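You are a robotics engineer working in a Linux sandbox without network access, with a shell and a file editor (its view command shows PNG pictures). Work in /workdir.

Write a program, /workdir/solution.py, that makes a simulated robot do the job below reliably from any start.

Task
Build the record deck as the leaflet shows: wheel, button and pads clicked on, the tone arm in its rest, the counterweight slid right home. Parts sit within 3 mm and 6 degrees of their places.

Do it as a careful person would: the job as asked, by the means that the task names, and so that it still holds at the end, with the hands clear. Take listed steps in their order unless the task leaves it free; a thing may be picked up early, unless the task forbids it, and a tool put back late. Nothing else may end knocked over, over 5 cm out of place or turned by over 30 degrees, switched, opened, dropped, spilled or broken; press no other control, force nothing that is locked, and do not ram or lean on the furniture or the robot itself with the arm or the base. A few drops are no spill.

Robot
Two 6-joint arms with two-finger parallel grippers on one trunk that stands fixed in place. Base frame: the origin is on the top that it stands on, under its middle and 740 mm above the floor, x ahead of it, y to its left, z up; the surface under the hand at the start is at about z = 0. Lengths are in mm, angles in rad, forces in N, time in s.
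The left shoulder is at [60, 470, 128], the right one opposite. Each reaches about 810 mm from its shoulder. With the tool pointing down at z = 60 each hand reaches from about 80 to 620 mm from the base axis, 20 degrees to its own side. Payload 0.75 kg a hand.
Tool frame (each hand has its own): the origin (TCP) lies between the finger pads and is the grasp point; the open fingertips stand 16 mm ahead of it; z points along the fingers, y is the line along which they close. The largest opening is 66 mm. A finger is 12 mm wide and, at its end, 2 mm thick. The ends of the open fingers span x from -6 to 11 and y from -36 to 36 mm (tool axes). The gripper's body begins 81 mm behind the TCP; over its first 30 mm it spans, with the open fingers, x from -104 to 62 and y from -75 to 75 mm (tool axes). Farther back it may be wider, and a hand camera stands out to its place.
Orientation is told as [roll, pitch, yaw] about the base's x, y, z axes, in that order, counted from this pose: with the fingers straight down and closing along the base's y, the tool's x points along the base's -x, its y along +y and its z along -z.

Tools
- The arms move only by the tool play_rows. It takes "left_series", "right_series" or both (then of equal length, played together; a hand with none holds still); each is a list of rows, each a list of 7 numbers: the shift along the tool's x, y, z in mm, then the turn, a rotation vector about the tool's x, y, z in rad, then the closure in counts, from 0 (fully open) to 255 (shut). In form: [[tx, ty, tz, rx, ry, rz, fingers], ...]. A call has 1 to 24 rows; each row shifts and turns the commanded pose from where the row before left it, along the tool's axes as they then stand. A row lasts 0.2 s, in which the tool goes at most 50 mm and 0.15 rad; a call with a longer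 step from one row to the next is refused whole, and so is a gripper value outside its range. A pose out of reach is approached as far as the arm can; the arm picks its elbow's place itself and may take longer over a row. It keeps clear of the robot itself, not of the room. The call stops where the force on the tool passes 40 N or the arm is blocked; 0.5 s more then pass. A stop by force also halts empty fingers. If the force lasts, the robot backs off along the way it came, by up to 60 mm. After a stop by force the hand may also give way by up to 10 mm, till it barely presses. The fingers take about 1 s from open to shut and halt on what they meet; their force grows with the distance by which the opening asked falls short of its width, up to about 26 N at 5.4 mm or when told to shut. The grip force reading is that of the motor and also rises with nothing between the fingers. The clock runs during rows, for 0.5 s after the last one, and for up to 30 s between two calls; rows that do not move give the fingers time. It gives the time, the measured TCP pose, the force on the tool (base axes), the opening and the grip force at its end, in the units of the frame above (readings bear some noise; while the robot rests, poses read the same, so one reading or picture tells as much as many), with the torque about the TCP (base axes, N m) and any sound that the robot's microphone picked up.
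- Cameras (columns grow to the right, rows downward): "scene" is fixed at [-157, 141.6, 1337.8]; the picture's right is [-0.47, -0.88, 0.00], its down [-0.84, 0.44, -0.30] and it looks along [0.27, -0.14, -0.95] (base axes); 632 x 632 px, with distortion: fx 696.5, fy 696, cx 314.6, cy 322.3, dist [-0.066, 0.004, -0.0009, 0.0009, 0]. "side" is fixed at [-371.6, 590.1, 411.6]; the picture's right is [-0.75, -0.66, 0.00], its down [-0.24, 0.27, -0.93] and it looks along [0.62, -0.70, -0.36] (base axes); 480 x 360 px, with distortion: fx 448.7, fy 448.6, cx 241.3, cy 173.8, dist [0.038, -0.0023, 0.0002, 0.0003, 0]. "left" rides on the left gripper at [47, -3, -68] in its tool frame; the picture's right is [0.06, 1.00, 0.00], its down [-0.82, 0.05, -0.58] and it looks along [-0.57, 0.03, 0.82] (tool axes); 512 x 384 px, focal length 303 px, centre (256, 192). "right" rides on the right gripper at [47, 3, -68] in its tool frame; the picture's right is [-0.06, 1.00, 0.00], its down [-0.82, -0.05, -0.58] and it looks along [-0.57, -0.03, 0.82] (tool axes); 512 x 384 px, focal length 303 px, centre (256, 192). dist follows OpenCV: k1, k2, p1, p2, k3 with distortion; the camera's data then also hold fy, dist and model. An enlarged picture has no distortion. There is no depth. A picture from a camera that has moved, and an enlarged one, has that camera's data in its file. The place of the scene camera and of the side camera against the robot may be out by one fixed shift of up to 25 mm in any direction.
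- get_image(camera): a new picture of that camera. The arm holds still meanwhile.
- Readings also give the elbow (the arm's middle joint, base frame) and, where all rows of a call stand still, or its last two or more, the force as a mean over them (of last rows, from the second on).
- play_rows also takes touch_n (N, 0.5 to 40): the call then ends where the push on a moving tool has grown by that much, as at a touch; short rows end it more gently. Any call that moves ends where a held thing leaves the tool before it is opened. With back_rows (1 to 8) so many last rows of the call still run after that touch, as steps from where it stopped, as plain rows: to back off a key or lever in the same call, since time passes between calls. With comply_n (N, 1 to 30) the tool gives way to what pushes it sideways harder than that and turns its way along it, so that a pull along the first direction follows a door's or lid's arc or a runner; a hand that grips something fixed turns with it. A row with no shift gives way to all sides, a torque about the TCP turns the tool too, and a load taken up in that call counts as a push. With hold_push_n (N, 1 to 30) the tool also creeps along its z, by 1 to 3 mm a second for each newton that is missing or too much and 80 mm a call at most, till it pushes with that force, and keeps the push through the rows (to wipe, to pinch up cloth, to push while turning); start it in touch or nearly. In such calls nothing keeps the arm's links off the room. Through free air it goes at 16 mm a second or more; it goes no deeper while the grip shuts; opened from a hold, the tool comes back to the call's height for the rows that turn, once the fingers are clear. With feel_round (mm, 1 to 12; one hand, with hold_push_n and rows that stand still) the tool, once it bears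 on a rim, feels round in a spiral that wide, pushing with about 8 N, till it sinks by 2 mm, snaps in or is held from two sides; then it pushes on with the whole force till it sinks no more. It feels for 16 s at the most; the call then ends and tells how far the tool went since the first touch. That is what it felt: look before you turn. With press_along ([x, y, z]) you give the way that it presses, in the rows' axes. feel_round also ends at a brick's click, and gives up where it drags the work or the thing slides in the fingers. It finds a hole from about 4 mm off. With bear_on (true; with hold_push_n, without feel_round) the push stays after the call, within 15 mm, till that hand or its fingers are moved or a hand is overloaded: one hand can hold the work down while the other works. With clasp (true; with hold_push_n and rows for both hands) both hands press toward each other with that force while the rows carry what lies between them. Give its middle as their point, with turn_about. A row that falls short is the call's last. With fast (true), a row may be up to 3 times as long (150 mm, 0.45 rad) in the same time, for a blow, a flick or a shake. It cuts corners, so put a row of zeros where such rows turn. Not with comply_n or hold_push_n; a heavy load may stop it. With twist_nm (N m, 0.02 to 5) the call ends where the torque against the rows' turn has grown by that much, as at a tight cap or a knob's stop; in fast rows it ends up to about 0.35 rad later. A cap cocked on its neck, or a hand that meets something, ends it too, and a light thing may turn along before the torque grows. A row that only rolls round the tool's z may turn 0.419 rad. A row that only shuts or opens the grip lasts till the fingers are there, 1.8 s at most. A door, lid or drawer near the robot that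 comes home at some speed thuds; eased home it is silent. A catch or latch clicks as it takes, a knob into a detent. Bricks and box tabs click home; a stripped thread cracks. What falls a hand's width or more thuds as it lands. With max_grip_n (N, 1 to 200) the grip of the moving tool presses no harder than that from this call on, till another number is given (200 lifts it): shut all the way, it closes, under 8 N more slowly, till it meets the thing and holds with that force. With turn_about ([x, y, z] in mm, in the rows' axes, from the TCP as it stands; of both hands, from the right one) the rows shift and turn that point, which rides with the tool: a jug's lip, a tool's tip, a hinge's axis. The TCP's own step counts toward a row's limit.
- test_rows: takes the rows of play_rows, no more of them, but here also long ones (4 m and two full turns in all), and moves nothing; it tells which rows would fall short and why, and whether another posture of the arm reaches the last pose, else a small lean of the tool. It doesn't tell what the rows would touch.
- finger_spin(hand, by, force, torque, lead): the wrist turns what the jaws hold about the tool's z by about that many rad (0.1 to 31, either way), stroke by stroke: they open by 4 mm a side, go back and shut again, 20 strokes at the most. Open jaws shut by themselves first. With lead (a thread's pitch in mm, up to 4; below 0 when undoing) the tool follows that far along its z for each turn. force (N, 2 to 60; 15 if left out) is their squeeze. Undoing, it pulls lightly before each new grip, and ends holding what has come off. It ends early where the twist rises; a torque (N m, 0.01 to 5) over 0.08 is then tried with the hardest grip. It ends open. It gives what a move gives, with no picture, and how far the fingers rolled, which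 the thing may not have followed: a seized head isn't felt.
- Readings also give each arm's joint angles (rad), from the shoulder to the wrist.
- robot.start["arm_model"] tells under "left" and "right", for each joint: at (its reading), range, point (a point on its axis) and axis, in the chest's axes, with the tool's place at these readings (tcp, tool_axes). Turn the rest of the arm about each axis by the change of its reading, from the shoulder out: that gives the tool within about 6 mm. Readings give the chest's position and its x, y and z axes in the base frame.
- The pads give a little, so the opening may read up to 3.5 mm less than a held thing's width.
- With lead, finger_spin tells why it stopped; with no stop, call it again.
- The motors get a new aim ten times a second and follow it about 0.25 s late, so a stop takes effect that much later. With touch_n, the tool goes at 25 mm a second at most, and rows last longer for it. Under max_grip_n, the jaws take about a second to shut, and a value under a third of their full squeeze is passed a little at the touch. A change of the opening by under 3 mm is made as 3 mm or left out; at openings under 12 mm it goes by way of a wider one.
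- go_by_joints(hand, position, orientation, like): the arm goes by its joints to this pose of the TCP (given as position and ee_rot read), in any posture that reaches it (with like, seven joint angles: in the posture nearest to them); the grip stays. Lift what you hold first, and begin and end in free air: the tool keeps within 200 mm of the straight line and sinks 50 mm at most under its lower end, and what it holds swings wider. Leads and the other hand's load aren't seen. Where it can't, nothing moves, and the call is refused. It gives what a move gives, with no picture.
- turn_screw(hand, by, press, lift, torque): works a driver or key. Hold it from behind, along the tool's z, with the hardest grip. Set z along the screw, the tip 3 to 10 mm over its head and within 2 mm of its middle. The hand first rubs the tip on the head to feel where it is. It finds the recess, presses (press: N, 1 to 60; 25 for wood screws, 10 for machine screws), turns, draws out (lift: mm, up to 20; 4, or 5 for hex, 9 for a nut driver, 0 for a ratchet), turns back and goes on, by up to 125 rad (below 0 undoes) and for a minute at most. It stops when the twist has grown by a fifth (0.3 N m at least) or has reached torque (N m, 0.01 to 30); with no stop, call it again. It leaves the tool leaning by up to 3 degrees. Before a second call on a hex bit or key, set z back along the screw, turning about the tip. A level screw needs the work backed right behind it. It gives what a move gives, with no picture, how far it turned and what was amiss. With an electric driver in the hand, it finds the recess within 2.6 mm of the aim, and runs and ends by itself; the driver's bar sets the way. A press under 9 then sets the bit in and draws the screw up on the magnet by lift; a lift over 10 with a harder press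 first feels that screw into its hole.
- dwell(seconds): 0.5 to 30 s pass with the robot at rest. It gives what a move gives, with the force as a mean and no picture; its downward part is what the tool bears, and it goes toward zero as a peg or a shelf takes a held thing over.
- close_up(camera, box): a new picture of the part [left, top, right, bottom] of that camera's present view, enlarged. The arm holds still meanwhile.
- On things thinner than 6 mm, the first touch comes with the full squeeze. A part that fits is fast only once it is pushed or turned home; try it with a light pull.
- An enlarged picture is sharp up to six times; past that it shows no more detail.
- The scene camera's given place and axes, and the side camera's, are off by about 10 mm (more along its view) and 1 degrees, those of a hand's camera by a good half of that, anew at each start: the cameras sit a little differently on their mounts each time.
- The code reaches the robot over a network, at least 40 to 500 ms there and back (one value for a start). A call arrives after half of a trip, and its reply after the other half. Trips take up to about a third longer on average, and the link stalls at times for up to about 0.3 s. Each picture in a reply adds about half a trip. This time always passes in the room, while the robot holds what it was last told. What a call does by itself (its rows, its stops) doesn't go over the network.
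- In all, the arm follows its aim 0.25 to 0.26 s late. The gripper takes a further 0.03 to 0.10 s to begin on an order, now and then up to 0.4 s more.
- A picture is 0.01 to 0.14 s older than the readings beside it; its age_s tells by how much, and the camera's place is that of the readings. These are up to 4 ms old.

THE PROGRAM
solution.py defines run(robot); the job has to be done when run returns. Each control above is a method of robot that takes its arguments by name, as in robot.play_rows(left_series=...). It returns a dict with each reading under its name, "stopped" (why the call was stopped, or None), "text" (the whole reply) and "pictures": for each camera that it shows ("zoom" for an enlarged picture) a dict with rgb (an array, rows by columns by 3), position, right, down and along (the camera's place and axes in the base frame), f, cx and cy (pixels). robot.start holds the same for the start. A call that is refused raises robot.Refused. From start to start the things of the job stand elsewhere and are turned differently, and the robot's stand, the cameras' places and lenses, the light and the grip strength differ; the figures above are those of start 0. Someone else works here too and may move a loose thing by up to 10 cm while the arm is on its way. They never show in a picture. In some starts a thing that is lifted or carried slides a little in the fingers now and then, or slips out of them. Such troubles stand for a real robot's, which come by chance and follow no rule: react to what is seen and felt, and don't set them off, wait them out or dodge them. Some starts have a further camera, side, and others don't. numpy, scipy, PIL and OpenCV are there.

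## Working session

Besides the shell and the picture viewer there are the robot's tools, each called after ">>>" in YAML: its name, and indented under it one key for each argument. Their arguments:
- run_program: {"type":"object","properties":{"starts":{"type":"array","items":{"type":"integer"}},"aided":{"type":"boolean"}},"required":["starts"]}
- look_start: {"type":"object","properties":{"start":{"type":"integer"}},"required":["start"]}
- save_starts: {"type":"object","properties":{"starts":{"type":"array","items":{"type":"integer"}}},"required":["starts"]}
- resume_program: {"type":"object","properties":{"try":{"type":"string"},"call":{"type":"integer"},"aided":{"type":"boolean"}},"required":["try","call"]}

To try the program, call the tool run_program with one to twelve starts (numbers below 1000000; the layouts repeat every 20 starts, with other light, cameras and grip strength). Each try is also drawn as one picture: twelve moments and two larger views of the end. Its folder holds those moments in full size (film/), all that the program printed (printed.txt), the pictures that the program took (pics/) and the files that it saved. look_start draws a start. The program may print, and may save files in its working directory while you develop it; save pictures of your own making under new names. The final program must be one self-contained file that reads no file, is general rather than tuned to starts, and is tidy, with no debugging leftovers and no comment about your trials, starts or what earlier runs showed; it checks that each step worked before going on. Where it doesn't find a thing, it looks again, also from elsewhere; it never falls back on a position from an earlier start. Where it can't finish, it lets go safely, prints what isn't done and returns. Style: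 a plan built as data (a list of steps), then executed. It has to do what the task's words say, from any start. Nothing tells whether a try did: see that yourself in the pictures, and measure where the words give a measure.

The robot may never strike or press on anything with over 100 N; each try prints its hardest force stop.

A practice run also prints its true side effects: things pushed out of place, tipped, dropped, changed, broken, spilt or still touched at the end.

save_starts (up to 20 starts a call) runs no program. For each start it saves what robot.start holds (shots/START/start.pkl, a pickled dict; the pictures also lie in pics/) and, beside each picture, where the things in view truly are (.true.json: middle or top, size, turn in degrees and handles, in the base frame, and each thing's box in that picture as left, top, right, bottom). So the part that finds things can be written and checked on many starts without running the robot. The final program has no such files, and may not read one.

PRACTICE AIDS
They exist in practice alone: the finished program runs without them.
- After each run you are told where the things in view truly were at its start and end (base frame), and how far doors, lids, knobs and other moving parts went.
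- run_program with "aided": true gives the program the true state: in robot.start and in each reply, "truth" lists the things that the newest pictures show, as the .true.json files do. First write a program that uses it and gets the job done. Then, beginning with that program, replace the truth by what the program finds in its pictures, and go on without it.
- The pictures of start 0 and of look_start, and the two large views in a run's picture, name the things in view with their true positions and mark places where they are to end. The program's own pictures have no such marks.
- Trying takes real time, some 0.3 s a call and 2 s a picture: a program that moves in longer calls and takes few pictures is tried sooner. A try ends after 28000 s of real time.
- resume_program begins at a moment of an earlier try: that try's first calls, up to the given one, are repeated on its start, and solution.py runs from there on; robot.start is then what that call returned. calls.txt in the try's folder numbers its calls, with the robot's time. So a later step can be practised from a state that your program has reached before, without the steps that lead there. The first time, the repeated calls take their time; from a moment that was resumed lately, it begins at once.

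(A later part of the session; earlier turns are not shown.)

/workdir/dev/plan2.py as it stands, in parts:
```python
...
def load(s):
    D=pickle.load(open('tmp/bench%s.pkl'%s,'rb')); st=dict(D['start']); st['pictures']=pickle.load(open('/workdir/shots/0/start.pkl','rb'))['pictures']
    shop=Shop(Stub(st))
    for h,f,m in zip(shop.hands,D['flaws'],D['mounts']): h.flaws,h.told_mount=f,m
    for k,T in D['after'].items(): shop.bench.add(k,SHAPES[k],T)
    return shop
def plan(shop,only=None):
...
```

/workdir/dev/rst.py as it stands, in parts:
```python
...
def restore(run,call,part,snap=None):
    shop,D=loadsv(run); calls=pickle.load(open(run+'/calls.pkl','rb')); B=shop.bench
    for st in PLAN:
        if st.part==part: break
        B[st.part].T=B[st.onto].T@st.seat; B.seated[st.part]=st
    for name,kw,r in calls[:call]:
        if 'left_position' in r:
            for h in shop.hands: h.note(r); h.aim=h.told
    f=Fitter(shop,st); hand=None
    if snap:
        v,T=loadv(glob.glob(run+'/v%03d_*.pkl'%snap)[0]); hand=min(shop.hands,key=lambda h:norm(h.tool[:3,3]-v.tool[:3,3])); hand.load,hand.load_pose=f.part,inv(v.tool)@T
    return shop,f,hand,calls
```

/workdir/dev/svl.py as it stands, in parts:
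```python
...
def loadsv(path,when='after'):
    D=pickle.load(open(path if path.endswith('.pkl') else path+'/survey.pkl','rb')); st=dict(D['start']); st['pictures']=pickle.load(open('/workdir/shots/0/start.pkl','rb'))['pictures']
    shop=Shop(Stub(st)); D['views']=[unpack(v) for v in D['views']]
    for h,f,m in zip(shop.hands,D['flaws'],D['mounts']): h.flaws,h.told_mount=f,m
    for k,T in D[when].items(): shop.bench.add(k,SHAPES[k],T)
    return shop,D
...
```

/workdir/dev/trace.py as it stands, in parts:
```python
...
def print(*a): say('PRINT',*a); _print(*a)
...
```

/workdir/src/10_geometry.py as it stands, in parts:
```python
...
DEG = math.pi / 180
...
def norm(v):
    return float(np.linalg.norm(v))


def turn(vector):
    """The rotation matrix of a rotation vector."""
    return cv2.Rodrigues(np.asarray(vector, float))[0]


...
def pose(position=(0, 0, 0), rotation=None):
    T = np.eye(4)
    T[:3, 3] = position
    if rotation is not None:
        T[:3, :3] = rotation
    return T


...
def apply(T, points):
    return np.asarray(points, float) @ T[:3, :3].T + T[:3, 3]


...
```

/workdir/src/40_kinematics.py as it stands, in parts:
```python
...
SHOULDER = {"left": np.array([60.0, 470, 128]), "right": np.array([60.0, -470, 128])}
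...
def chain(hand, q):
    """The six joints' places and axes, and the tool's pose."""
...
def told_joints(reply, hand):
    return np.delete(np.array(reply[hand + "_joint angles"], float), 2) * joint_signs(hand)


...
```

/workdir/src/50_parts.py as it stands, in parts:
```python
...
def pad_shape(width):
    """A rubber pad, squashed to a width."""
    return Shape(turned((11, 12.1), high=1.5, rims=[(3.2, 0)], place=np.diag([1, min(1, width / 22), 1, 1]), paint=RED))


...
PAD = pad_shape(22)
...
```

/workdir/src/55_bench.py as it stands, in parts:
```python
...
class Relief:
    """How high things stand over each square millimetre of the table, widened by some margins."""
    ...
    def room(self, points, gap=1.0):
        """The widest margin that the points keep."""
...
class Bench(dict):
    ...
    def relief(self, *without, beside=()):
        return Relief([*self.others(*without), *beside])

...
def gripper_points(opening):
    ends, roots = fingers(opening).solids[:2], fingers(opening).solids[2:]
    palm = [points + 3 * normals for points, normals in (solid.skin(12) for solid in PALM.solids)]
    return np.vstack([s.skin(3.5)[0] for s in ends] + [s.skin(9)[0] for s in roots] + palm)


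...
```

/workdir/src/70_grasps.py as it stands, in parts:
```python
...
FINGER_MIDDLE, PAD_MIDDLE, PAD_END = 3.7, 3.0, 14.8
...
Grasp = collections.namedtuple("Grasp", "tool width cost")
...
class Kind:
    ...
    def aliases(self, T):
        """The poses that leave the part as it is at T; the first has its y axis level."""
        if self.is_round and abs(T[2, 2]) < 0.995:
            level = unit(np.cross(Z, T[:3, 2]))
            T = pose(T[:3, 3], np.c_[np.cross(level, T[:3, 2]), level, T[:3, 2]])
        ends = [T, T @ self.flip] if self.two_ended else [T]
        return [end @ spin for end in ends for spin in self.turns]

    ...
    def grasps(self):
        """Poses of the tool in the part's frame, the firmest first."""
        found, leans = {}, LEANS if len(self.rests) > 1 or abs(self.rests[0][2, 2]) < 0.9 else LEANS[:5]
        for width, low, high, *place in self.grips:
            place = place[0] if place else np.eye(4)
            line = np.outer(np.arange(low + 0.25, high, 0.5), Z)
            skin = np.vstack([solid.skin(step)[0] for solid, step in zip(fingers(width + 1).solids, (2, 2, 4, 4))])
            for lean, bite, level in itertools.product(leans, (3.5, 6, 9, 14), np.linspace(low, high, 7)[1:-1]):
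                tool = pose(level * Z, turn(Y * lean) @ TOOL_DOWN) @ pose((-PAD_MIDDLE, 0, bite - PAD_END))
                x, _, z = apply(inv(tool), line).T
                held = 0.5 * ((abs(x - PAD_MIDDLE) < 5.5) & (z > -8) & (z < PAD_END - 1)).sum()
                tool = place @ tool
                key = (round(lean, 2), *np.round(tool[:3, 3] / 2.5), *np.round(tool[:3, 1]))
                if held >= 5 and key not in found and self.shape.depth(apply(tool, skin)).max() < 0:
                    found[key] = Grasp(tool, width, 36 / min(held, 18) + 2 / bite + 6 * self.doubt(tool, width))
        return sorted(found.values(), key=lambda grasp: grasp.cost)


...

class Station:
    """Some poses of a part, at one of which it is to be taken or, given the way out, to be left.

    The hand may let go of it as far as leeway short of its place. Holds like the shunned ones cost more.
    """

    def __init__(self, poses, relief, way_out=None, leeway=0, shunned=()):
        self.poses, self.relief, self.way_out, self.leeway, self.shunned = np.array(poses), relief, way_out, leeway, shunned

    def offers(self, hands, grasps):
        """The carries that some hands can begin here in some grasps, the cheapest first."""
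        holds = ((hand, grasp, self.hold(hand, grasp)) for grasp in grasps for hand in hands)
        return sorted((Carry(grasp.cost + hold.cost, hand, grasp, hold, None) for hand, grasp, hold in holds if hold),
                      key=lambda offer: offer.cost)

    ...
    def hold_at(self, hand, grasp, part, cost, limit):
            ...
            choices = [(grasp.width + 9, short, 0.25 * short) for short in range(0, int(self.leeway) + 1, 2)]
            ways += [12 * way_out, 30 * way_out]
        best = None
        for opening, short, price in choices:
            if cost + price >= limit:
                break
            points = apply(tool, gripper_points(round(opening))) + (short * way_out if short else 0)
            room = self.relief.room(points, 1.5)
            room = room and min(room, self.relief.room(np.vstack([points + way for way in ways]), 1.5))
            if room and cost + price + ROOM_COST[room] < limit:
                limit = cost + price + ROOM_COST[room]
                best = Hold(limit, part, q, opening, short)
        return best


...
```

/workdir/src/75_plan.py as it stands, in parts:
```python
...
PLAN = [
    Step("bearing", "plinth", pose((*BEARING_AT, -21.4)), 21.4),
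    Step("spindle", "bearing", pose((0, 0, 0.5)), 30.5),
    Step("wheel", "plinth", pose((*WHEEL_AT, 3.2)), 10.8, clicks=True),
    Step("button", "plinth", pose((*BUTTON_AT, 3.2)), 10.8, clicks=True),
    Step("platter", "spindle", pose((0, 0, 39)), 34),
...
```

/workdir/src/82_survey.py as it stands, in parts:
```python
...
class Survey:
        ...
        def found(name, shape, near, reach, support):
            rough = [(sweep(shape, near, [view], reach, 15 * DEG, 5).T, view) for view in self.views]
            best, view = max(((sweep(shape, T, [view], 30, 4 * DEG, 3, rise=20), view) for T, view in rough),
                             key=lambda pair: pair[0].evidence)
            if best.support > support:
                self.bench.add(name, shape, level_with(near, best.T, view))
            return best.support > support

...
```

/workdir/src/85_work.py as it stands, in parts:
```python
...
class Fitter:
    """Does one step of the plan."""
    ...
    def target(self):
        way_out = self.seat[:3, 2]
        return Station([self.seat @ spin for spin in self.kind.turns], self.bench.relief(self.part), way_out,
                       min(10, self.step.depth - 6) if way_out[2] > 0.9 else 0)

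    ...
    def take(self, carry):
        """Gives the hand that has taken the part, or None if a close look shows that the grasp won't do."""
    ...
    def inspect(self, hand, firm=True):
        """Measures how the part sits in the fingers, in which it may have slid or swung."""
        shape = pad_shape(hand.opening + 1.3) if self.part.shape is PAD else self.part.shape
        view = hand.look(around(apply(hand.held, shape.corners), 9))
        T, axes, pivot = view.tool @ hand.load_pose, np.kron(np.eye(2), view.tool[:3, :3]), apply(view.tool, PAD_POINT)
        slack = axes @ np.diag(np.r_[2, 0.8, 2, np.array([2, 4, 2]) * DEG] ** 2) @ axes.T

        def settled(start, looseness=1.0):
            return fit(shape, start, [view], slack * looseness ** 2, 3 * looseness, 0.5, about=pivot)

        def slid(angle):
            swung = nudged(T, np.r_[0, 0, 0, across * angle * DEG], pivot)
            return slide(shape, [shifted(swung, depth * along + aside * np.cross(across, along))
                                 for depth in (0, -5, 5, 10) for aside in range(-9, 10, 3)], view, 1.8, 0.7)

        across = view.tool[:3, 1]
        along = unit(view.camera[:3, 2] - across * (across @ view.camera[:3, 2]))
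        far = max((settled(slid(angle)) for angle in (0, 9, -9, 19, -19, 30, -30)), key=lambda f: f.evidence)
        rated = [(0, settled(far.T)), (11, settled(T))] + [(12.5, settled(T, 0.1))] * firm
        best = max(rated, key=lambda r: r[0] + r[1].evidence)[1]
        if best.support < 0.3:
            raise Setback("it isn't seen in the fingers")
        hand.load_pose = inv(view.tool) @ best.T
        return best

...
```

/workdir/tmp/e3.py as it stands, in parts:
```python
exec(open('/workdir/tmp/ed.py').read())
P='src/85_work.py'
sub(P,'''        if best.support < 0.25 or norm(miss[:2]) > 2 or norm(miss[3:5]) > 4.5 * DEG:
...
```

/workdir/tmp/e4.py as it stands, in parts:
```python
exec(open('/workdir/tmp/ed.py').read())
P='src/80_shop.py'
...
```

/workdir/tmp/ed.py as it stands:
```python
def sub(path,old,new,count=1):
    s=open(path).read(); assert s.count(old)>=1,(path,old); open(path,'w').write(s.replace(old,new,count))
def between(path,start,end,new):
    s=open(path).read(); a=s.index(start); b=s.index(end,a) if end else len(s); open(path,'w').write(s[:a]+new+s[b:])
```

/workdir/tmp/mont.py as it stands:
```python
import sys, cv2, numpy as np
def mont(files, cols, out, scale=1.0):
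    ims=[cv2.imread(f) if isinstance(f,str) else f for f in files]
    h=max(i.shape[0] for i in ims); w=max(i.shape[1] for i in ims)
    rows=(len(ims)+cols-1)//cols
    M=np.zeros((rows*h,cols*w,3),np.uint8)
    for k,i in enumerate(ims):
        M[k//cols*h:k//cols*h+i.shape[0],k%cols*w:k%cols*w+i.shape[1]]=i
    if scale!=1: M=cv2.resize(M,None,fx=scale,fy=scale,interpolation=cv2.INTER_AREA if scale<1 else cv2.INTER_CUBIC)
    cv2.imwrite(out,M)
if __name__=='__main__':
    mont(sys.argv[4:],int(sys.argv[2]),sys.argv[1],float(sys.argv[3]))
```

```bash
cd /workdir; cat > tmp/e5.py <<'E'
exec(open('/workdir/tmp/ed.py').read())
P='src/70_grasps.py'
sub(P,'''        return sorted(found.values(), key=lambda grasp: grasp.cost)
''','''        return sorted([*found.values(), *self.end_grasps()], key=lambda grasp: grasp.cost)

    def end_grasps(self):
        """Grasps of a short round part by its two ends, in which it can be drawn out of a tight spot."""
        length = 2 * self.middle[2]
        return [Grasp(pose(self.middle, turn(X * side * math.pi / 2)) @ pose((-PAD_MIDDLE, 0, bite - PAD_END)),
                      length, 5 + 6 / bite) for side in (1, -1) for bite in (3.5, 6) if self.is_round and length < 35]
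''')
sub(P,'''class Station:
''','''def base_room(hand, q, opening):
    """The margin that the gripper keeps from the zone round its arm's base, into which the robot won't take it."""
    x, y, z = (apply(chain(hand, q)[2], gripper_points(opening)) - SHOULDER[hand] * (1, 1, 0)).T
    way = np.clip(z - 78, np.hypot(x, y) - 117, np.hypot(x, y) - 58).min()
    return max((margin for margin in Relief.MARGINS if margin <= way), default=0)


class Station:
''')
sub(P,'''            room = room and min(room, self.relief.room(np.vstack([points + way for way in ways]), 1.5))
''','''            room = room and min(room, self.relief.room(np.vstack([points + way for way in ways]), 1.5),
                                *(base_room(hand.name, at, round(opening)) for at in (q, ends[0])))
''')
sub('src/85_work.py','''        shape = pad_shape(hand.opening + 1.3) if self.part.shape is PAD else self.part.shape
''','''        shape = pad_shape(hand.opening + 1.3) if self.part.shape is PAD and hand.opening > 15 else self.part.shape
''')
E
python3 tmp/e5.py; for s in 131 134 135 136 137 139 125; do cp runs/042_start$s/survey.pkl tmp/sv$s.pkl; done; cat > tmp/t11.py <<'E'
import sys; A=sys.argv[1:]; sys.argv=['x']; exec(open('/workdir/dev/plan2.py').read())
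for s in A[1:]:
    shop=loadsv('tmp/sv%s.pkl'%s)[0]; shop.bench.pop('unseen',None); k=A[0]
    f=Fitter(shop,[st for st in PLAN if st.part==k][0]); tg=f.target(); so=Station(f.kind.aliases(f.part.T),tg.relief); t0=time.time()
    print(s,f.part.T[:3,3],f.part.T[:3,2])
    for c in so.offers(shop.hands,f.kind.grasps)[:6]: print('  ',c.hand.name,'%.1f g%.1f w%.0f op%.0f'%(c.cost,c.grasp.cost,c.grasp.width,c.take.opening),base_room(c.hand.name,c.take.q,round(c.take.opening)),(c.take.q/DEG).round())
    print(plan(shop,[k]),time.time()-t0)
E
python3 tmp/t11.py wheel 136 137 131
```

```text
136 [ 133.675 -353.9     11.702] [-0.896  0.444  0.008]
   right 6.8 g6.0 w30 op48 7 [ 63. -13. 151.   3.  57.   1.]
   right 7.5 g6.7 w30 op48 7 [ 63. -14. 150.   3.  58.   1.]
wheel* r7(1,0) l90 9s at [ 130. -135.   11.] tilt 90|wheel r8(1,2) l50 12.40498399734497
137 [ 131.577 -260.349   11.215] [-0.974 -0.221  0.045]
   right 5.0 g4.9 w23 op41 18 [ 73. -10. 145.   6.  44.  57.]
   right 5.1 g4.7 w23 op41 18 [  63.   -4.  140.   19.   54. -142.]
   right 5.1 g5.1 w23 op41 18 [ 73. -10. 146.   6.  44.  57.]
   right 5.1 g5.1 w23 op41 18 [ 73. -10. 145.   6.  45.  57.]
   right 5.2 g5.1 w23 op41 18 [ 72.  -9. 145.   6.  44.  56.]
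   right 5.2 g4.6 w23 op41 18 [  63.   -3.  141.   19.   54. -142.]
wheel r10(2,2) l50 3.0051143169403076
131 [ 167.432 -254.238   16.655] [-0.977 -0.149 -0.153]
   right 5.7 g5.3 w23 op41 18 [  76.  -12.  146.  -10.   42. -102.]
   right 5.8 g5.4 w23 op41 18 [ 74. -11. 146. -10.  42.  76.]
   right 5.8 g4.9 w23 op41 18 [ 68.   2. 132.   0.  61.  66.]
   right 5.8 g5.4 w23 op41 18 [  76.  -12.  147.  -10.   42. -102.]
   right 5.9 g5.5 w23 op41 18 [  75.  -12.  146.  -10.   42. -103.]
   right 5.9 g5.8 w23 op41 18 [ 62.  -6. 140.   8.  49.  51.]
wheel r11(3,2) l50 3.186372995376587
```

```bash
cd /workdir; grep -v "^ *settle\|^ *inspect\|^ *refit\|^refit\|^inspect" runs/042_start139/log.txt | cut -c1-200 | awk '/== platter fit/{s=1} /== rest fit/{s=0} /== tone arm fit/{s=1} !s' | head -90
```

```text
cal [1.9 1.3 1.5 1.1 2.  2.  2.9 1.8 1.1 0.9 2.  1.3 1.4 1.4] []
place_parts 7 views; missing ['pad 3'] 29s  leads (161.3 256.4 6.6) (165.8 257.0 10.3)
place_parts 12 views; missing [] 40s  leads
== bearing fit_part clock 147.4 cpu 112
 confirm #102 s0.59 d(0.3 0.0 0.1 0.8 0.0 -0.5) v1  
take #107  right cost 6.8 lean 90 w16 op34 short0 tool(8.8 0.0 8.0) 
 let go at (96.6 -453.5 -8.8) rot(41.6 -72.4 49.2) F(-0.6 -0.9 -2.3)
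 confirm #114 s0.58 d(-0.9 -0.7 -0.8 0.1 -0.0 -0.0) v3  
set_down #114   
 confirm #119 s0.64 d(0.2 -0.6 -0.0 0.1 -0.1 -0.1) v4  
take #124  right cost 9.5 lean 50 w24 op42 short2 tool(-4.8 0.0 37.5) 
slip_on #137  False (-0.4 0.2 0.5) (-0.4 0.3 0.5) (-0.5 0.3 0.5) F(-1.3 -1.3 -0.6) 
slip_on #148  False (1.3 -1.0 1.2) (1.6 -0.9 1.2) (1.8 -0.9 1.2) F(0.2 -0.7 0.2) 
slip_on #162  False (-0.1 0.5 1.2) (-0.2 0.3 1.3) (-0.7 0.3 0.7) (-1.1 0.5 0.4) (-0.9 0.4 0.5) F(0.5 -3.8 2.3) 
slip_on #177  False (-0.4 0.1 1.2) (-0.4 0.1 1.2) (1.1 -0.4 1.5) F(0.9 0.9 1.3) 
slip_on #190  True (-1.3 -0.1 -3.5) F(1.0 0.2 -0.4) 
drive #196  (-1.9 -0.9 9.3) (-2.3 -1.2 3.0) (-2.3 -1.3 2.8) (-2.1 -1.4 1.9)5 (-2.0 -1.3 1.0)8 (-2.2 -1.4 0.2)12 F(-2.0 -3.2 11.2) 
let go at (-0.6 -0.7 4.3) rot(6.9 2.6 118.4) F(-2.0 -3.2 11.2)
standing_out #199 s0.72 d(0.3 -0.1 0.5 0.2 0.1 -0.0) v18 0.5 
== spindle fit_part clock 369.9 cpu 132
 confirm #204 s0.52 d(-69.1 -12.9 -0.2 32.6 -174.8 0.0) v19  
take #204  right cost 5.1 lean 90 w7 op25 short0 tool(8.8 0.0 53.0) 
 confirm #209 s0.57 d(-1.4 0.2 -1.1 -0.0 -0.0 0.1) v20  
take #214  right cost 6.5 lean 90 w7 op19 short0 tool(11.3 0.0 53.0) 
 let go at (74.2 -461.9 -7.1) rot(110.3 -30.0 109.8) F(0.0 -0.7 -0.4)
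 confirm #226 s0.39 d(-3.6 -5.5 -1.1 0.7 -0.0 1.4) v22  
set_down #226   
 confirm #229 s0.43 d(0.5 -0.1 -0.5 -0.4 -0.8 -0.1) v23  
take #234  right cost 8.5 lean 50 w7 op25 short0 tool(-6.7 0.0 70.6) 
slip_on #249  True (-0.7 -0.2 -0.9) (-0.7 0.0 -3.2)2 F(-0.3 0.2 1.8) 
drive #256  (-0.9 -1.5 27.3) (-0.8 -2.0 26.5)5 (-1.5 -2.6 24.1)9 (-2.0 -3.5 23.0)9 (-2.9 -4.2 22.3)12 (-3.4 -4.6 21.8)16 (-3.2 -4.7 21.5)18 F(0.0 0.0 15.7) 
let go at (-3.4 1.7 22.3) rot(10.2 3.2 118.8) F(0.0 0.0 15.7)
standing_out #259 s0.14 d(0.7 0.2 25.1 0.8 -1.0 0.0) v28 None 
face #263   
standing_out #264 s0.32 d(1.4 0.4 21.6 0.3 0.9 -0.0) v29 21.6 
 approach #269  left cost 0.0 q(-58.1 28.9 74.5 -0.9 74.7 1.9) 
 drive #289  (-0.4 -0.2 39.8) (0.6 -0.2 34.9) (0.7 -0.6 34.6) (0.5 -2.1 33.7)5 (0.2 -2.2 33.2)8 (-0.8 -2.5 28.3)12 (-0.4 -2.6 28.1)9 (-0.3 -2.8 22.4)14 (-0.2 -2.8 22.3)9 (-0.6 -3.2 19.4)14 (-0.5 -3.2 
press #290   
standing_out #291 s0.76 d(-0.1 0.0 1.1 0.7 -1.4 0.0) v30 1.1 
== wheel fit_part clock 575.2 cpu 166
 confirm #297 s0.41 d(12.1 18.3 -3.7 119.0 -121.7 -46.2) v31  
take #297  right cost 5.5 lean 90 w23 op41 short0 tool(-11.3 0.0 25.8) 
 confirm #300 s0.40 d(-24.8 -29.9 -6.2 -130.9 114.7 -0.3) v32  !! it isn't where it was
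take #300  right cost 5.4 lean 75 w23 op41 short0 tool(11.7 0.0 22.8) !! it isn't where it was
PRINT wheel: it isn't where it was
back_off #302   
 place_parts 2 views; missing [] 4s wheel(234.0 -239.4 18.6) button(306.6 -258.3 20.1) pillar(399.5 -210.1 19.2) leads
locate #314  (234.0 -239.4 18.6) 
 confirm #317 s0.80 d(-0.3 -0.6 0.4 -0.3 0.2 -0.1) v33  
take #322  right cost 6.1 lean 75 w23 op35 short0 tool(11.7 0.0 22.8) 
 let go at (-260.0 11.4 -29.0) rot(68.9 -69.8 69.1) F(1.2 0.6 -2.0)
 confirm #329 s0.83 d(1.4 -0.4 0.2 0.2 -0.0 -0.1) v35  
set_down #329   
 confirm #335 s0.85 d(-0.3 -0.3 -0.0 -0.1 -0.0 -0.0) v36  
take #340  left cost 8.3 lean 50 w23 op41 short0 tool(-4.8 0.0 30.7) 
slip_on #353  True (0.5 0.9 -2.0) F(1.4 -1.1 -0.4) 
 # 359 play_rows | heard: snap
drive #359  (0.5 1.4 18.9) (0.7 1.3 15.1)2 (0.7 1.5 14.0)1 (0.8 1.5 13.7)4 (0.9 1.4 13.2)8 (0.4 1.8 12.2)12 F(-0.4 -1.3 12.4) 
let go at (0.5 -1.4 0.2) rot(-1.3 1.1 -135.3) F(-0.4 -1.3 12.4)
standing_out #362 s0.68 d(-0.4 -0.7 0.4 -0.1 0.1 0.0) v41 0.4 
== button fit_part clock 718.5 cpu 200
 confirm #368 s0.64 d(0.1 0.5 0.3 0.1 0.2 -0.0) v42  
take #373  right cost 4.4 lean 0 w26 op44 short0 tool(3.0 0.0 16.5) 
slip_on #386  True (-0.3 -0.1 -0.7) (-0.3 -0.2 -5.3)2 F(3.1 5.7 -0.7) 
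 # 391 play_rows | heard: snap
drive #391  (-0.4 -0.3 15.0) (0.1 -0.2 14.2) (0.1 -0.1 14.0)4 (-0.0 -0.2 13.9)9 (0.1 -0.6 12.9)14 F(-0.1 1.5 13.7) 
let go at (0.5 -0.3 0.9) rot(-0.9 2.0 74.9) F(-0.1 1.5 13.7)
standing_out #394 s0.71 d(0.2 -0.4 0.8 -0.3 0.2 -0.0) v47 0.8 
== rest fit_part clock 1294.4 cpu 271
 confirm #661 s0.12 d(3.5 4.3 4.6 -0.1 0.2 -3.6) v102  !! it isn't where it was
take #661  right cost 3.4 lean 0 w17 op35 short0 tool(3.0 0.0 64.5) !! it isn't where it was
PRINT rest: it isn't where it was
back_off #663   
 place_parts 2 views; missing [] 6s rest(412.5 -179.7 32.0) tone arm(370.3 -324.1 32.6) weight(428.4 -238.8 18.9) leads
 place_parts 3 views; missing [] 1s tone arm(370.5 -324.3 32.4) leads
locate #682  (412.5 -179.7 32.0) 
 confirm #685 s0.55 d(-0.5 -0.2 -0.8 0.0 0.2 0.2) v103  
take #690  right cost 3.6 lean 0 w17 op35 short0 tool(-3.0 0.0 64.5) 
slip_on #705  True (0.1 -0.6 -3.5) F(-0.9 -2.1 -1.6) 
drive #709  (0.7 0.3 15.1) (0.7 0.2 10.5) (0.3 0.4 4.8) (0.3 0.3 0.1) F(1.4 3.6 2.9) 
let go at (-1.8 -1.4 0.2) rot(-1.9 2.2 -0.1) F(1.4 3.6 2.9)
standing_out #712 s0.56 d(0.4 -0.2 -0.2 0.0 -0.1 5.4) v108 -0.2 
== pillar fit_part clock 1385.6 cpu 288
 confirm #716 s0.70 d(-0.2 0.3 0.1 0.2 -0.3 -0.0) v109  
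take #720  right cost 7.1 lean 90 w18 op30 short0 tool(11.3 0.0 47.0) !! the fingers didn't close on it
PRINT pillar: the fingers didn't close on it
back_off #722   
 place_parts 2 views; missing [] 2s pillar(399.8 -209.2 19.2) leads
locate #735  (399.8 -209.2 19.2) 
 confirm #738 s0.71 d(-0.2 -0.3 0.5 0.1 -0.1 -0.1) v110  
```

View /workdir/runs/042_start139/film.png

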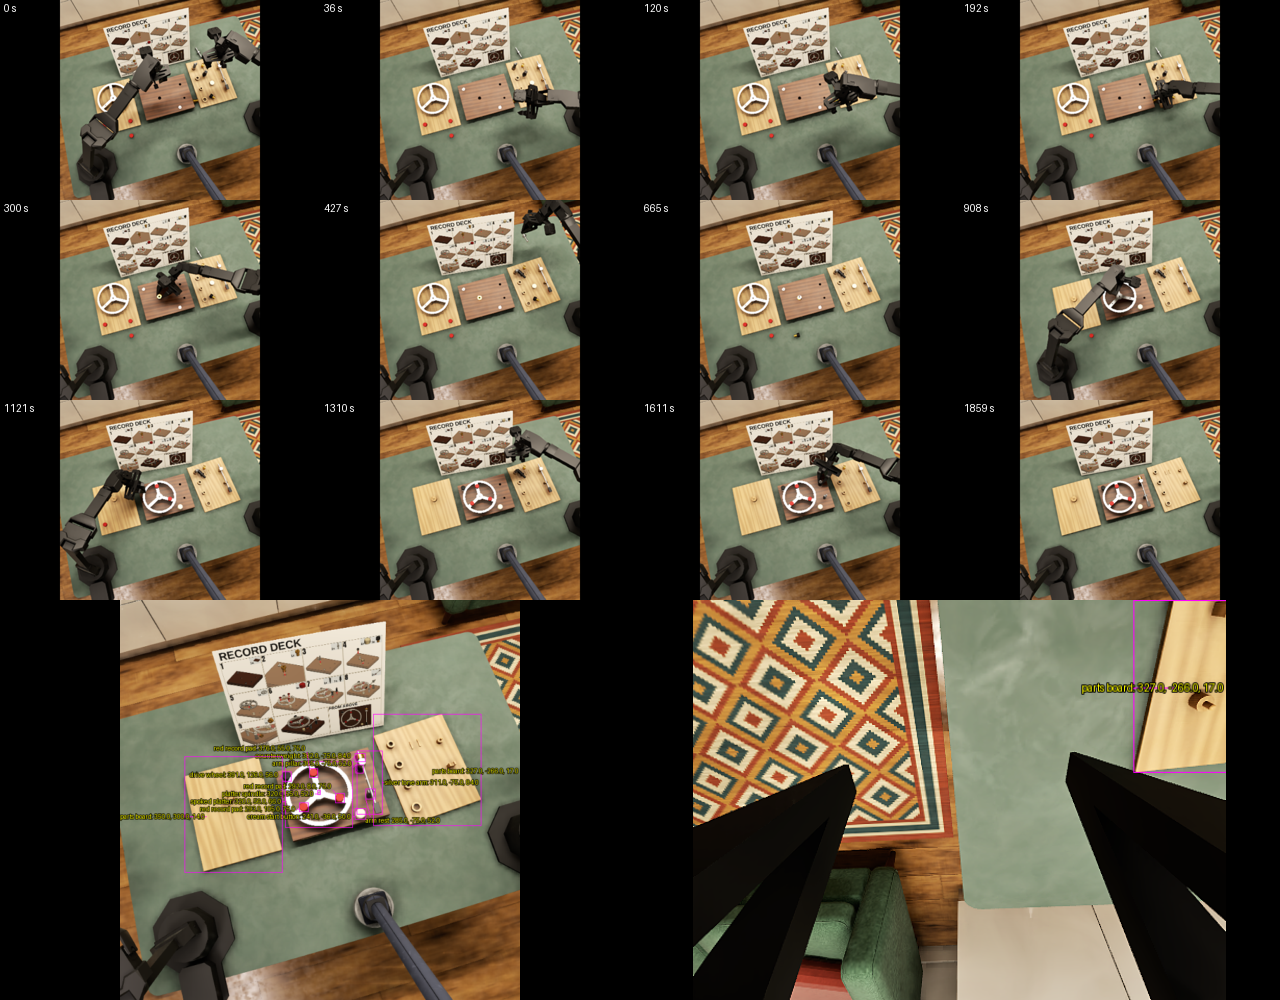

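```bash
cd /workdir; python3 - <<'E'
import cv2,glob,numpy as np,pickle
fs=sorted(glob.glob('runs/042_start139/film/*'))[3:7]; ims=[cv2.resize(cv2.imread(f)[80:330,330:600],None,fx=1.5,fy=1.5) for f in fs]; cv2.imwrite('tmp/o.png',np.hstack(ims)); print(fs)
C=pickle.load(open('runs/042_start139/calls.pkl','rb'))
for k in range(198,236):
    n,kw,r=C[k]
    if n in('play_rows','go_by_joints'): print(k+1,n[:4],kw.get('hand') or list(kw)[0][:5],r['clock'],r['right_position'],np.round(np.degrees(r['right_ee_rot'])),r['right_ft_force'],r['right_gripper_width'])
E
grep "^ *take\|^take\|confirm" runs/042_start139/log.txt | sed -n 5,12p | cut -c1-150
```

```text
['runs/042_start139/film/03_192s.png', 'runs/042_start139/film/04_300s.png', 'runs/042_start139/film/05_427s.png', 'runs/042_start139/film/06_665s.png']
200 play right 384.4 [344.1, 13.9, 84.0] [ 10. -52. 110.] [-2.1, -0.4, -0.1] 25.1
201 play right 386.3 [344.3, 15.7, 141.0] [ 10. -52. 111.] [3.9, 3.1, 0.8] 25.1
202 go_b right 388.7 [516.9, -249.9, 147.1] [-2. -3.  8.] [-0.8, -0.9, -2.9] 25.1
203 play right 390.7 [515.1, -249.0, 72.4] [-2. -2.  9.] [-2.6, -0.8, -0.8] 25.1
205 play right 405.2 [515.4, -248.4, 74.3] [-1. -3.  9.] [2.8, 1.8, 1.3] 18.9
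206 play right 407.6 [514.3, -247.8, 185.7] [-1. -2.  8.] [-4.7, -1.8, -2.8] 18.9
207 go_b right 412.2 [558.2, -274.5, 185.9] [ -28.   -1. -171.] [-8.6, -1.4, -2.0] 18.9
208 play right 414.9 [556.9, -275.3, 66.5] [ -28.   -1. -170.] [-2.7, -1.7, -1.3] 18.9
210 play right 418.2 [548.9, -247.4, 17.4] [ -28.   -1. -170.] [-1.8, -0.1, -0.7] 18.9
211 play right 419.8 [549.1, -247.4, 17.8] [ -28.   -1. -170.] [-3.9, -0.3, 0.8] 5.7
212 play right 421.8 [551.0, -246.6, 36.0] [ -28.   -1. -170.] [4.8, 2.3, -1.8] 5.7
213 play right 423.6 [550.8, -246.0, 66.5] [ -28.   -1. -170.] [-0.8, 0.0, -0.8] 5.7
215 play right 427.4 [551.7, -245.2, 188.9] [ -28.   -1. -171.] [-0.5, 0.8, -0.6] 5.7
216 go_b right 429.9 [646.7, -199.9, 321.9] [-66.  46. 166.] [9.7, 1.5, 0.9] 5.7
217 go_b right 431.6 [688.9, -251.1, 377.3] [-87.  54. 130.] [8.2, 1.6, 1.3] 5.7
218 go_b right 433.2 [709.6, -334.7, 389.0] [-92.  54. 104.] [5.9, 0.8, -2.6] 5.7
219 go_b right 435.2 [695.8, -417.3, 349.7] [-71.  55. 100.] [7.1, 1.1, -0.8] 5.7
220 go_b right 436.6 [640.3, -467.3, 282.7] [-36.  49. 116.] [6.8, 1.6, 0.4] 5.7
221 go_b right 438.6 [441.1, -436.4, 191.3] [  2.   1. 148.] [5.3, -0.7, 0.9] 5.7
222 play right 441.2 [439.7, -433.6, 62.5] [  2.   1. 149.] [0.8, 0.0, 0.5] 5.7
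223 play right 443.6 [439.5, -433.5, 21.9] [  2.   1. 149.] [0.0, -0.7, -0.4] 5.7
224 play right 445.1 [439.6, -433.6, 22.1] [  2.   1. 149.] [2.1, -0.3, -1.3] 16.7
225 play right 447.4 [440.0, -432.7, 77.5] [  2.   1. 149.] [2.3, 0.1, 0.3] 16.7
227 play right 450.5 [439.6, -432.7, 77.6] [  2.   1. 149.] [-0.6, -0.9, -0.6] 24.6
228 go_b right 453.8 [483.1, -464.0, 56.8] [ -4.  39. -32.] [-7.8, 1.0, -0.5] 24.6
230 play right 457.1 [451.4, -446.5, 16.3] [ -3.  38. -32.] [0.9, 0.5, 0.3] 24.6
231 play right 458.1 [451.5, -446.5, 16.4] [ -3.  38. -32.] [0.0, 0.2, 0.0] 5.9
232 play right 460.1 [451.8, -446.1, 34.2] [ -4.  39. -32.] [4.0, 0.1, -1.3] 5.9
233 play right 461.9 [452.5, -445.6, 64.2] [ -3.  39. -32.] [3.0, 0.2, -1.1] 5.9
235 play right 465.6 [452.5, -444.7, 148.2] [ -4.  38. -33.] [-2.3, -0.1, -1.5] 5.9
236 go_b right 468.6 [383.4, 8.5, 192.8] [  1. -48. 118.] [-6.7, -5.6, -2.5] 5.9
take #124  right cost 9.5 lean 50 w24 op42 short2 tool(-4.8 0.0 37.5) 
 confirm #204 s0.52 d(-69.1 -12.9 -0.2 32.6 -174.8 0.0) v19  
take #204  right cost 5.1 lean 90 w7 op25 short0 tool(8.8 0.0 53.0) 
 confirm #209 s0.57 d(-1.4 0.2 -1.1 -0.0 -0.0 0.1) v20  
take #214  right cost 6.5 lean 90 w7 op19 short0 tool(11.3 0.0 53.0) 
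 confirm #226 s0.39 d(-3.6 -5.5 -1.1 0.7 -0.0 1.4) v22  
 confirm #229 s0.43 d(0.5 -0.1 -0.5 -0.4 -0.8 -0.1) v23  
take #234  right cost 8.5 lean 50 w7 op25 short0 tool(-6.7 0.0 70.6) 
```

View /workdir/tmp/o.png

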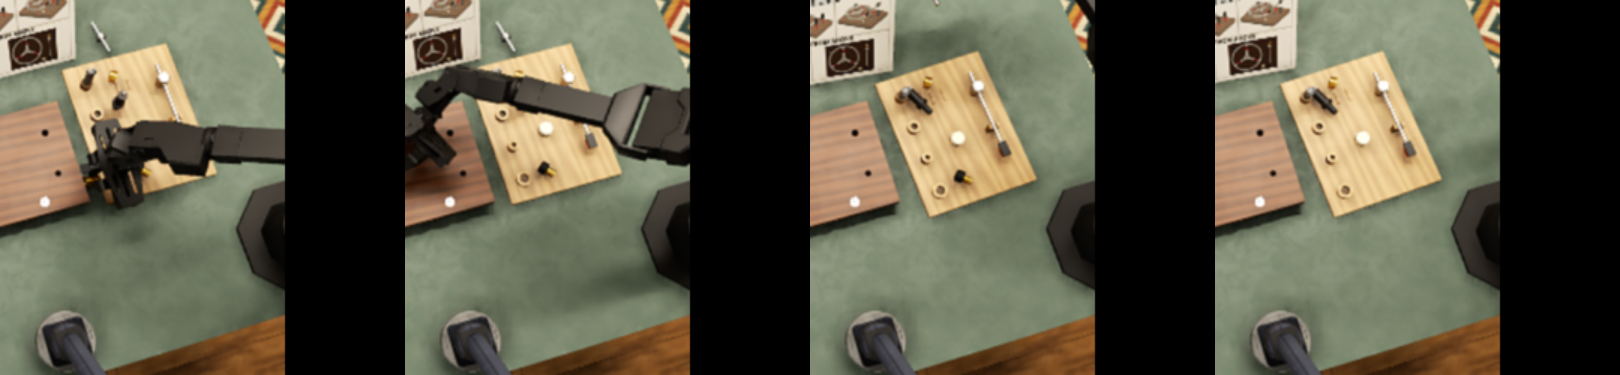

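```bash
cd /workdir; python3 - <<'E'
exec(open('/workdir/dev/lib.py').read())
np.set_printoptions(precision=0)
C=pickle.load(open('runs/042_start139/calls.pkl','rb'))
for k in list(range(196,216)):
    n,kw,r=C[k]
    if n in('play_rows','go_by_joints'): print(k+1,n[:4],r['clock'],told_joints(r,'right')/DEG, np.degrees(kw['like']) if 'like' in kw else '', [l for l in r['text'].split('\n') if not l.startswith(('left','right_','chest','clock'))])
E
ls runs/042_start139/v01[89]*.jpg runs/042_start139/v02[01]*.jpg; python3 tmp/mont.py tmp/o.png 4 0.7 runs/042_start139/v01[89]*.jpg runs/042_start139/v02[01]*.jpg
```

```text
197 play 367.7 [ 48.  44.  72.  59.  63. -96.]  ["right joints allow a turn about the tool's z of: [4.712, -1.396]"]
198 play 369.9 [ 43.  39.  75.  57.  68. -96.]  ["right joints allow a turn about the tool's z of: [4.712, -1.396]"]
200 play 384.4 [ 43.  39.  75.  58.  68. -96.]  ["right joints allow a turn about the tool's z of: [4.712, -1.396]"]
201 play 386.3 [ 43.  35.  70.  55.  72. -89.]  ["right joints allow a turn about the tool's z of: [4.538, -1.396]"]
202 go_b 388.7 [27. 30. 63. -3. 85. 18.] [27. 27.  0. 62. -3. 86. 19.] []
203 play 390.7 [27. 32. 73. -3. 73. 19.]  ["right joints allow a turn about the tool's z of: [2.618, -3.316]"]
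205 play 405.2 [27. 32. 73. -2. 73. 19.]  ["right joints allow a turn about the tool's z of: [2.618, -3.316]"]
206 play 407.6 [27. 30. 55. -2. 93. 19.]  ["right joints allow a turn about the tool's z of: [2.618, -3.316]"]
207 go_b 412.2 [  11.   37.   47. -152.  -95.    5.] [  11.   37.    0.   46. -152.  -95.    5.] []
208 play 414.9 [  11.   40.   65. -151.  -77.   -6.]  ["right joints allow a turn about the tool's z of: [3.142, -2.967]"]
210 play 418.2 [  14.   43.   69. -150.  -69.   -7.]  ["right joints allow a turn about the tool's z of: [3.142, -2.793]"]
211 play 419.8 [  14.   43.   69. -150.  -69.   -7.]  ["right joints allow a turn about the tool's z of: [3.142, -2.793]"]
212 play 421.8 [  14.   42.   68. -150.  -72.   -5.]  ["right joints allow a turn about the tool's z of: [3.142, -2.967]"]
213 play 423.6 [  14.   40.   66. -151.  -75.   -3.]  ["right joints allow a turn about the tool's z of: [2.967, -2.967]"]
215 play 427.4 [  15.   37.   47. -152.  -93.    8.]  ["right joints allow a turn about the tool's z of: [2.793, -3.142]"]
216 go_b 429.9 [  12.   29.   58. -115.  -49.  -29.] [  12.   26.    0.   58. -114.  -49.  -30.] []
runs/042_start139/v018_bearing_standing_out.jpg
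runs/042_start139/v019_spindle_confirm.jpg
runs/042_start139/v020_spindle_confirm.jpg
runs/042_start139/v021_spindle_inspect.jpg
```

View /workdir/tmp/o.png

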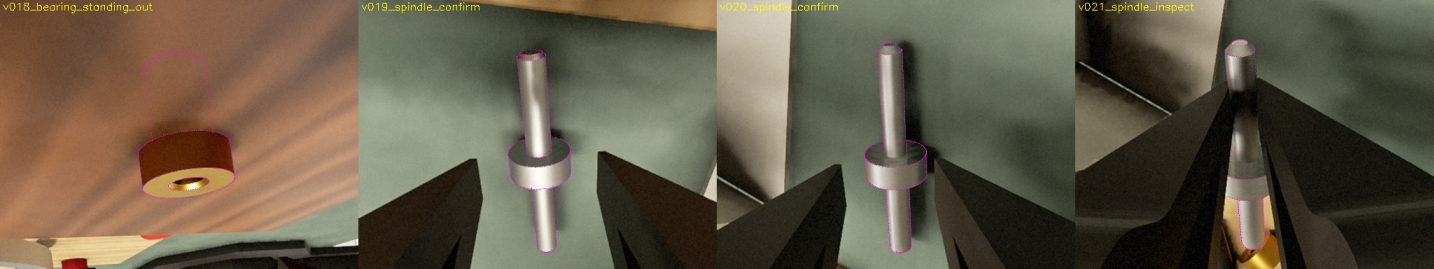

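```bash
cd /workdir; cat > tmp/t12.py <<'E'
exec(open('/workdir/dev/lib.py').read())
np.set_printoptions(precision=0)
R=[]
for p in sorted(glob.glob('runs/04[12]*/calls.pkl')+glob.glob('runs/03[89]*/calls.pkl')):
    C=pickle.load(open(p,'rb')); last=None; t=[float(l.split()[1]) for l in open(p.replace('calls.pkl','calls.txt')) if l[0].isdigit()]
    for k,(n,kw,r) in enumerate(C):
        if n=='go_by_joints' and last is not None:
            h=kw['hand']; a,b=told_joints(last,h),told_joints(r,h); P=np.array([chain(h,q)[2][:3,3] for q in np.linspace(a,b,15)])
            d=P[-1]-P[0]; s=np.clip((P-P[0])@d/(d@d+1e-9),0,1); dev=np.linalg.norm(P-P[0]-s[:,None]*d,axis=1).max(); sink=min(P[0,2],P[-1,2])-P[:,2].min()
            R.append((dev,sink,abs(b-a).max()/DEG,r['clock']-C[k-1][2].get('clock',last['clock']),p[5:-10],k+1,((b-a)/DEG).round(),[l for l in r['text'].split('\n') if not l.startswith(('left','right','chest','clock'))]))
        if 'left_position' in r: last=r
A=np.array([r[:4] for r in R]); print(len(A),(A[:,0]>200).sum(),(A[:,1]>50).sum())
for lo,hi in ((0,30),(30,60),(60,90),(90,120),(120,150),(150,180),(180,220),(220,360)):
    m=(A[:,2]>lo)&(A[:,2]<=hi)&(A[:,0]<190)&(A[:,1]<45)
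    if m.any(): print(lo,hi,m.sum(),np.percentile(A[m,3]*10,[0,10,50]))
for r in sorted(R,key=lambda r:-r[0])[:14]+sorted(R,key=lambda r:-r[1])[:6]: print('dev %.0f sink %.0f dq %.0f t %.1f'%r[:4],*r[4:])
E
python3 tmp/t12.py | cut -c1-200
```

```text
2683 2 0
0 30 535 [ 7. 10. 16.]
30 60 620 [13. 16. 20.]
60 90 855 [16. 21. 25.]
90 120 421 [20. 23. 27.]
120 150 105 [23. 25. 27.]
150 180 70 [28. 28. 30.]
180 220 30 [31. 33. 35.]
220 360 16 [38. 39. 42.]
dev 274 sink 0 dq 188 t 4.6 042_start139 207 [ -16.    7.   -8. -150. -188.  -14.] []
dev 239 sink 0 dq 155 t 4.8 038_start61 81 [  43.   28.   -3.  151. -155.  -61.] []
dev 199 sink 0 dq 101 t 3.0 042_start139 332 [-101.  -51.   40.   -2.   25.  -11.] []
dev 193 sink 0 dq 100 t 3.0 041_start107 236 [-100.  -51.   41.   -2.   25.   -9.] []
dev 191 sink 0 dq 93 t 2.6 041_start105 458 [-93. -53.  33.  48.  49. -87.] []
dev 179 sink 0 dq 104 t 3.0 038_start73 288 [104.  52. -46. -16.  -7. -46.] []
dev 178 sink 0 dq 104 t 2.9 041_start105 596 [-104.  -55.   47.   28.    9.   75.] []
dev 177 sink 0 dq 104 t 2.9 041_start105 568 [104.  54. -45. -29. -11. -73.] []
dev 176 sink 0 dq 103 t 3.1 038_start73 308 [-103.  -51.   47.   16.    6.   47.] []
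dev 176 sink 0 dq 104 t 3.1 042_start125 466 [-104.  -54.   46.   28.    9.   75.] []
dev 176 sink 0 dq 104 t 3.0 042_start125 445 [104.  52. -42. -28. -12. -74.] []
dev 174 sink 0 dq 104 t 3.4 042_start134 312 [104.  53. -43. -28. -12. -73.] []
dev 174 sink 0 dq 104 t 3.3 042_start134 335 [-104.  -54.   46.   28.    9.   75.] []
dev 171 sink 0 dq 103 t 3.0 038_start61 414 [-103.  -55.   47.   29.    8.   74.] []
dev 56 sink 49 dq 62 t 2.6 042_start134 180 [-10.  21. -33.  50. -62.  22.] []
dev 69 sink 41 dq 70 t 2.6 039_start64 272 [-22.  17. -19.  70. -49. -67.] []
dev 46 sink 40 dq 91 t 3.2 039_start64 654 [ -4.  52. -81.  91.  90. -41.] []
dev 49 sink 39 dq 62 t 2.2 042_start135 208 [ -6.  18. -30.  42. -62.  16.] []
dev 56 sink 32 dq 90 t 2.6 039_start64 241 [ 22.  40. -57.  90.  37. -16.] []
dev 99 sink 32 dq 100 t 2.9 042_start131 208 [-72.  54. -69. 100. -10. -24.] []
```

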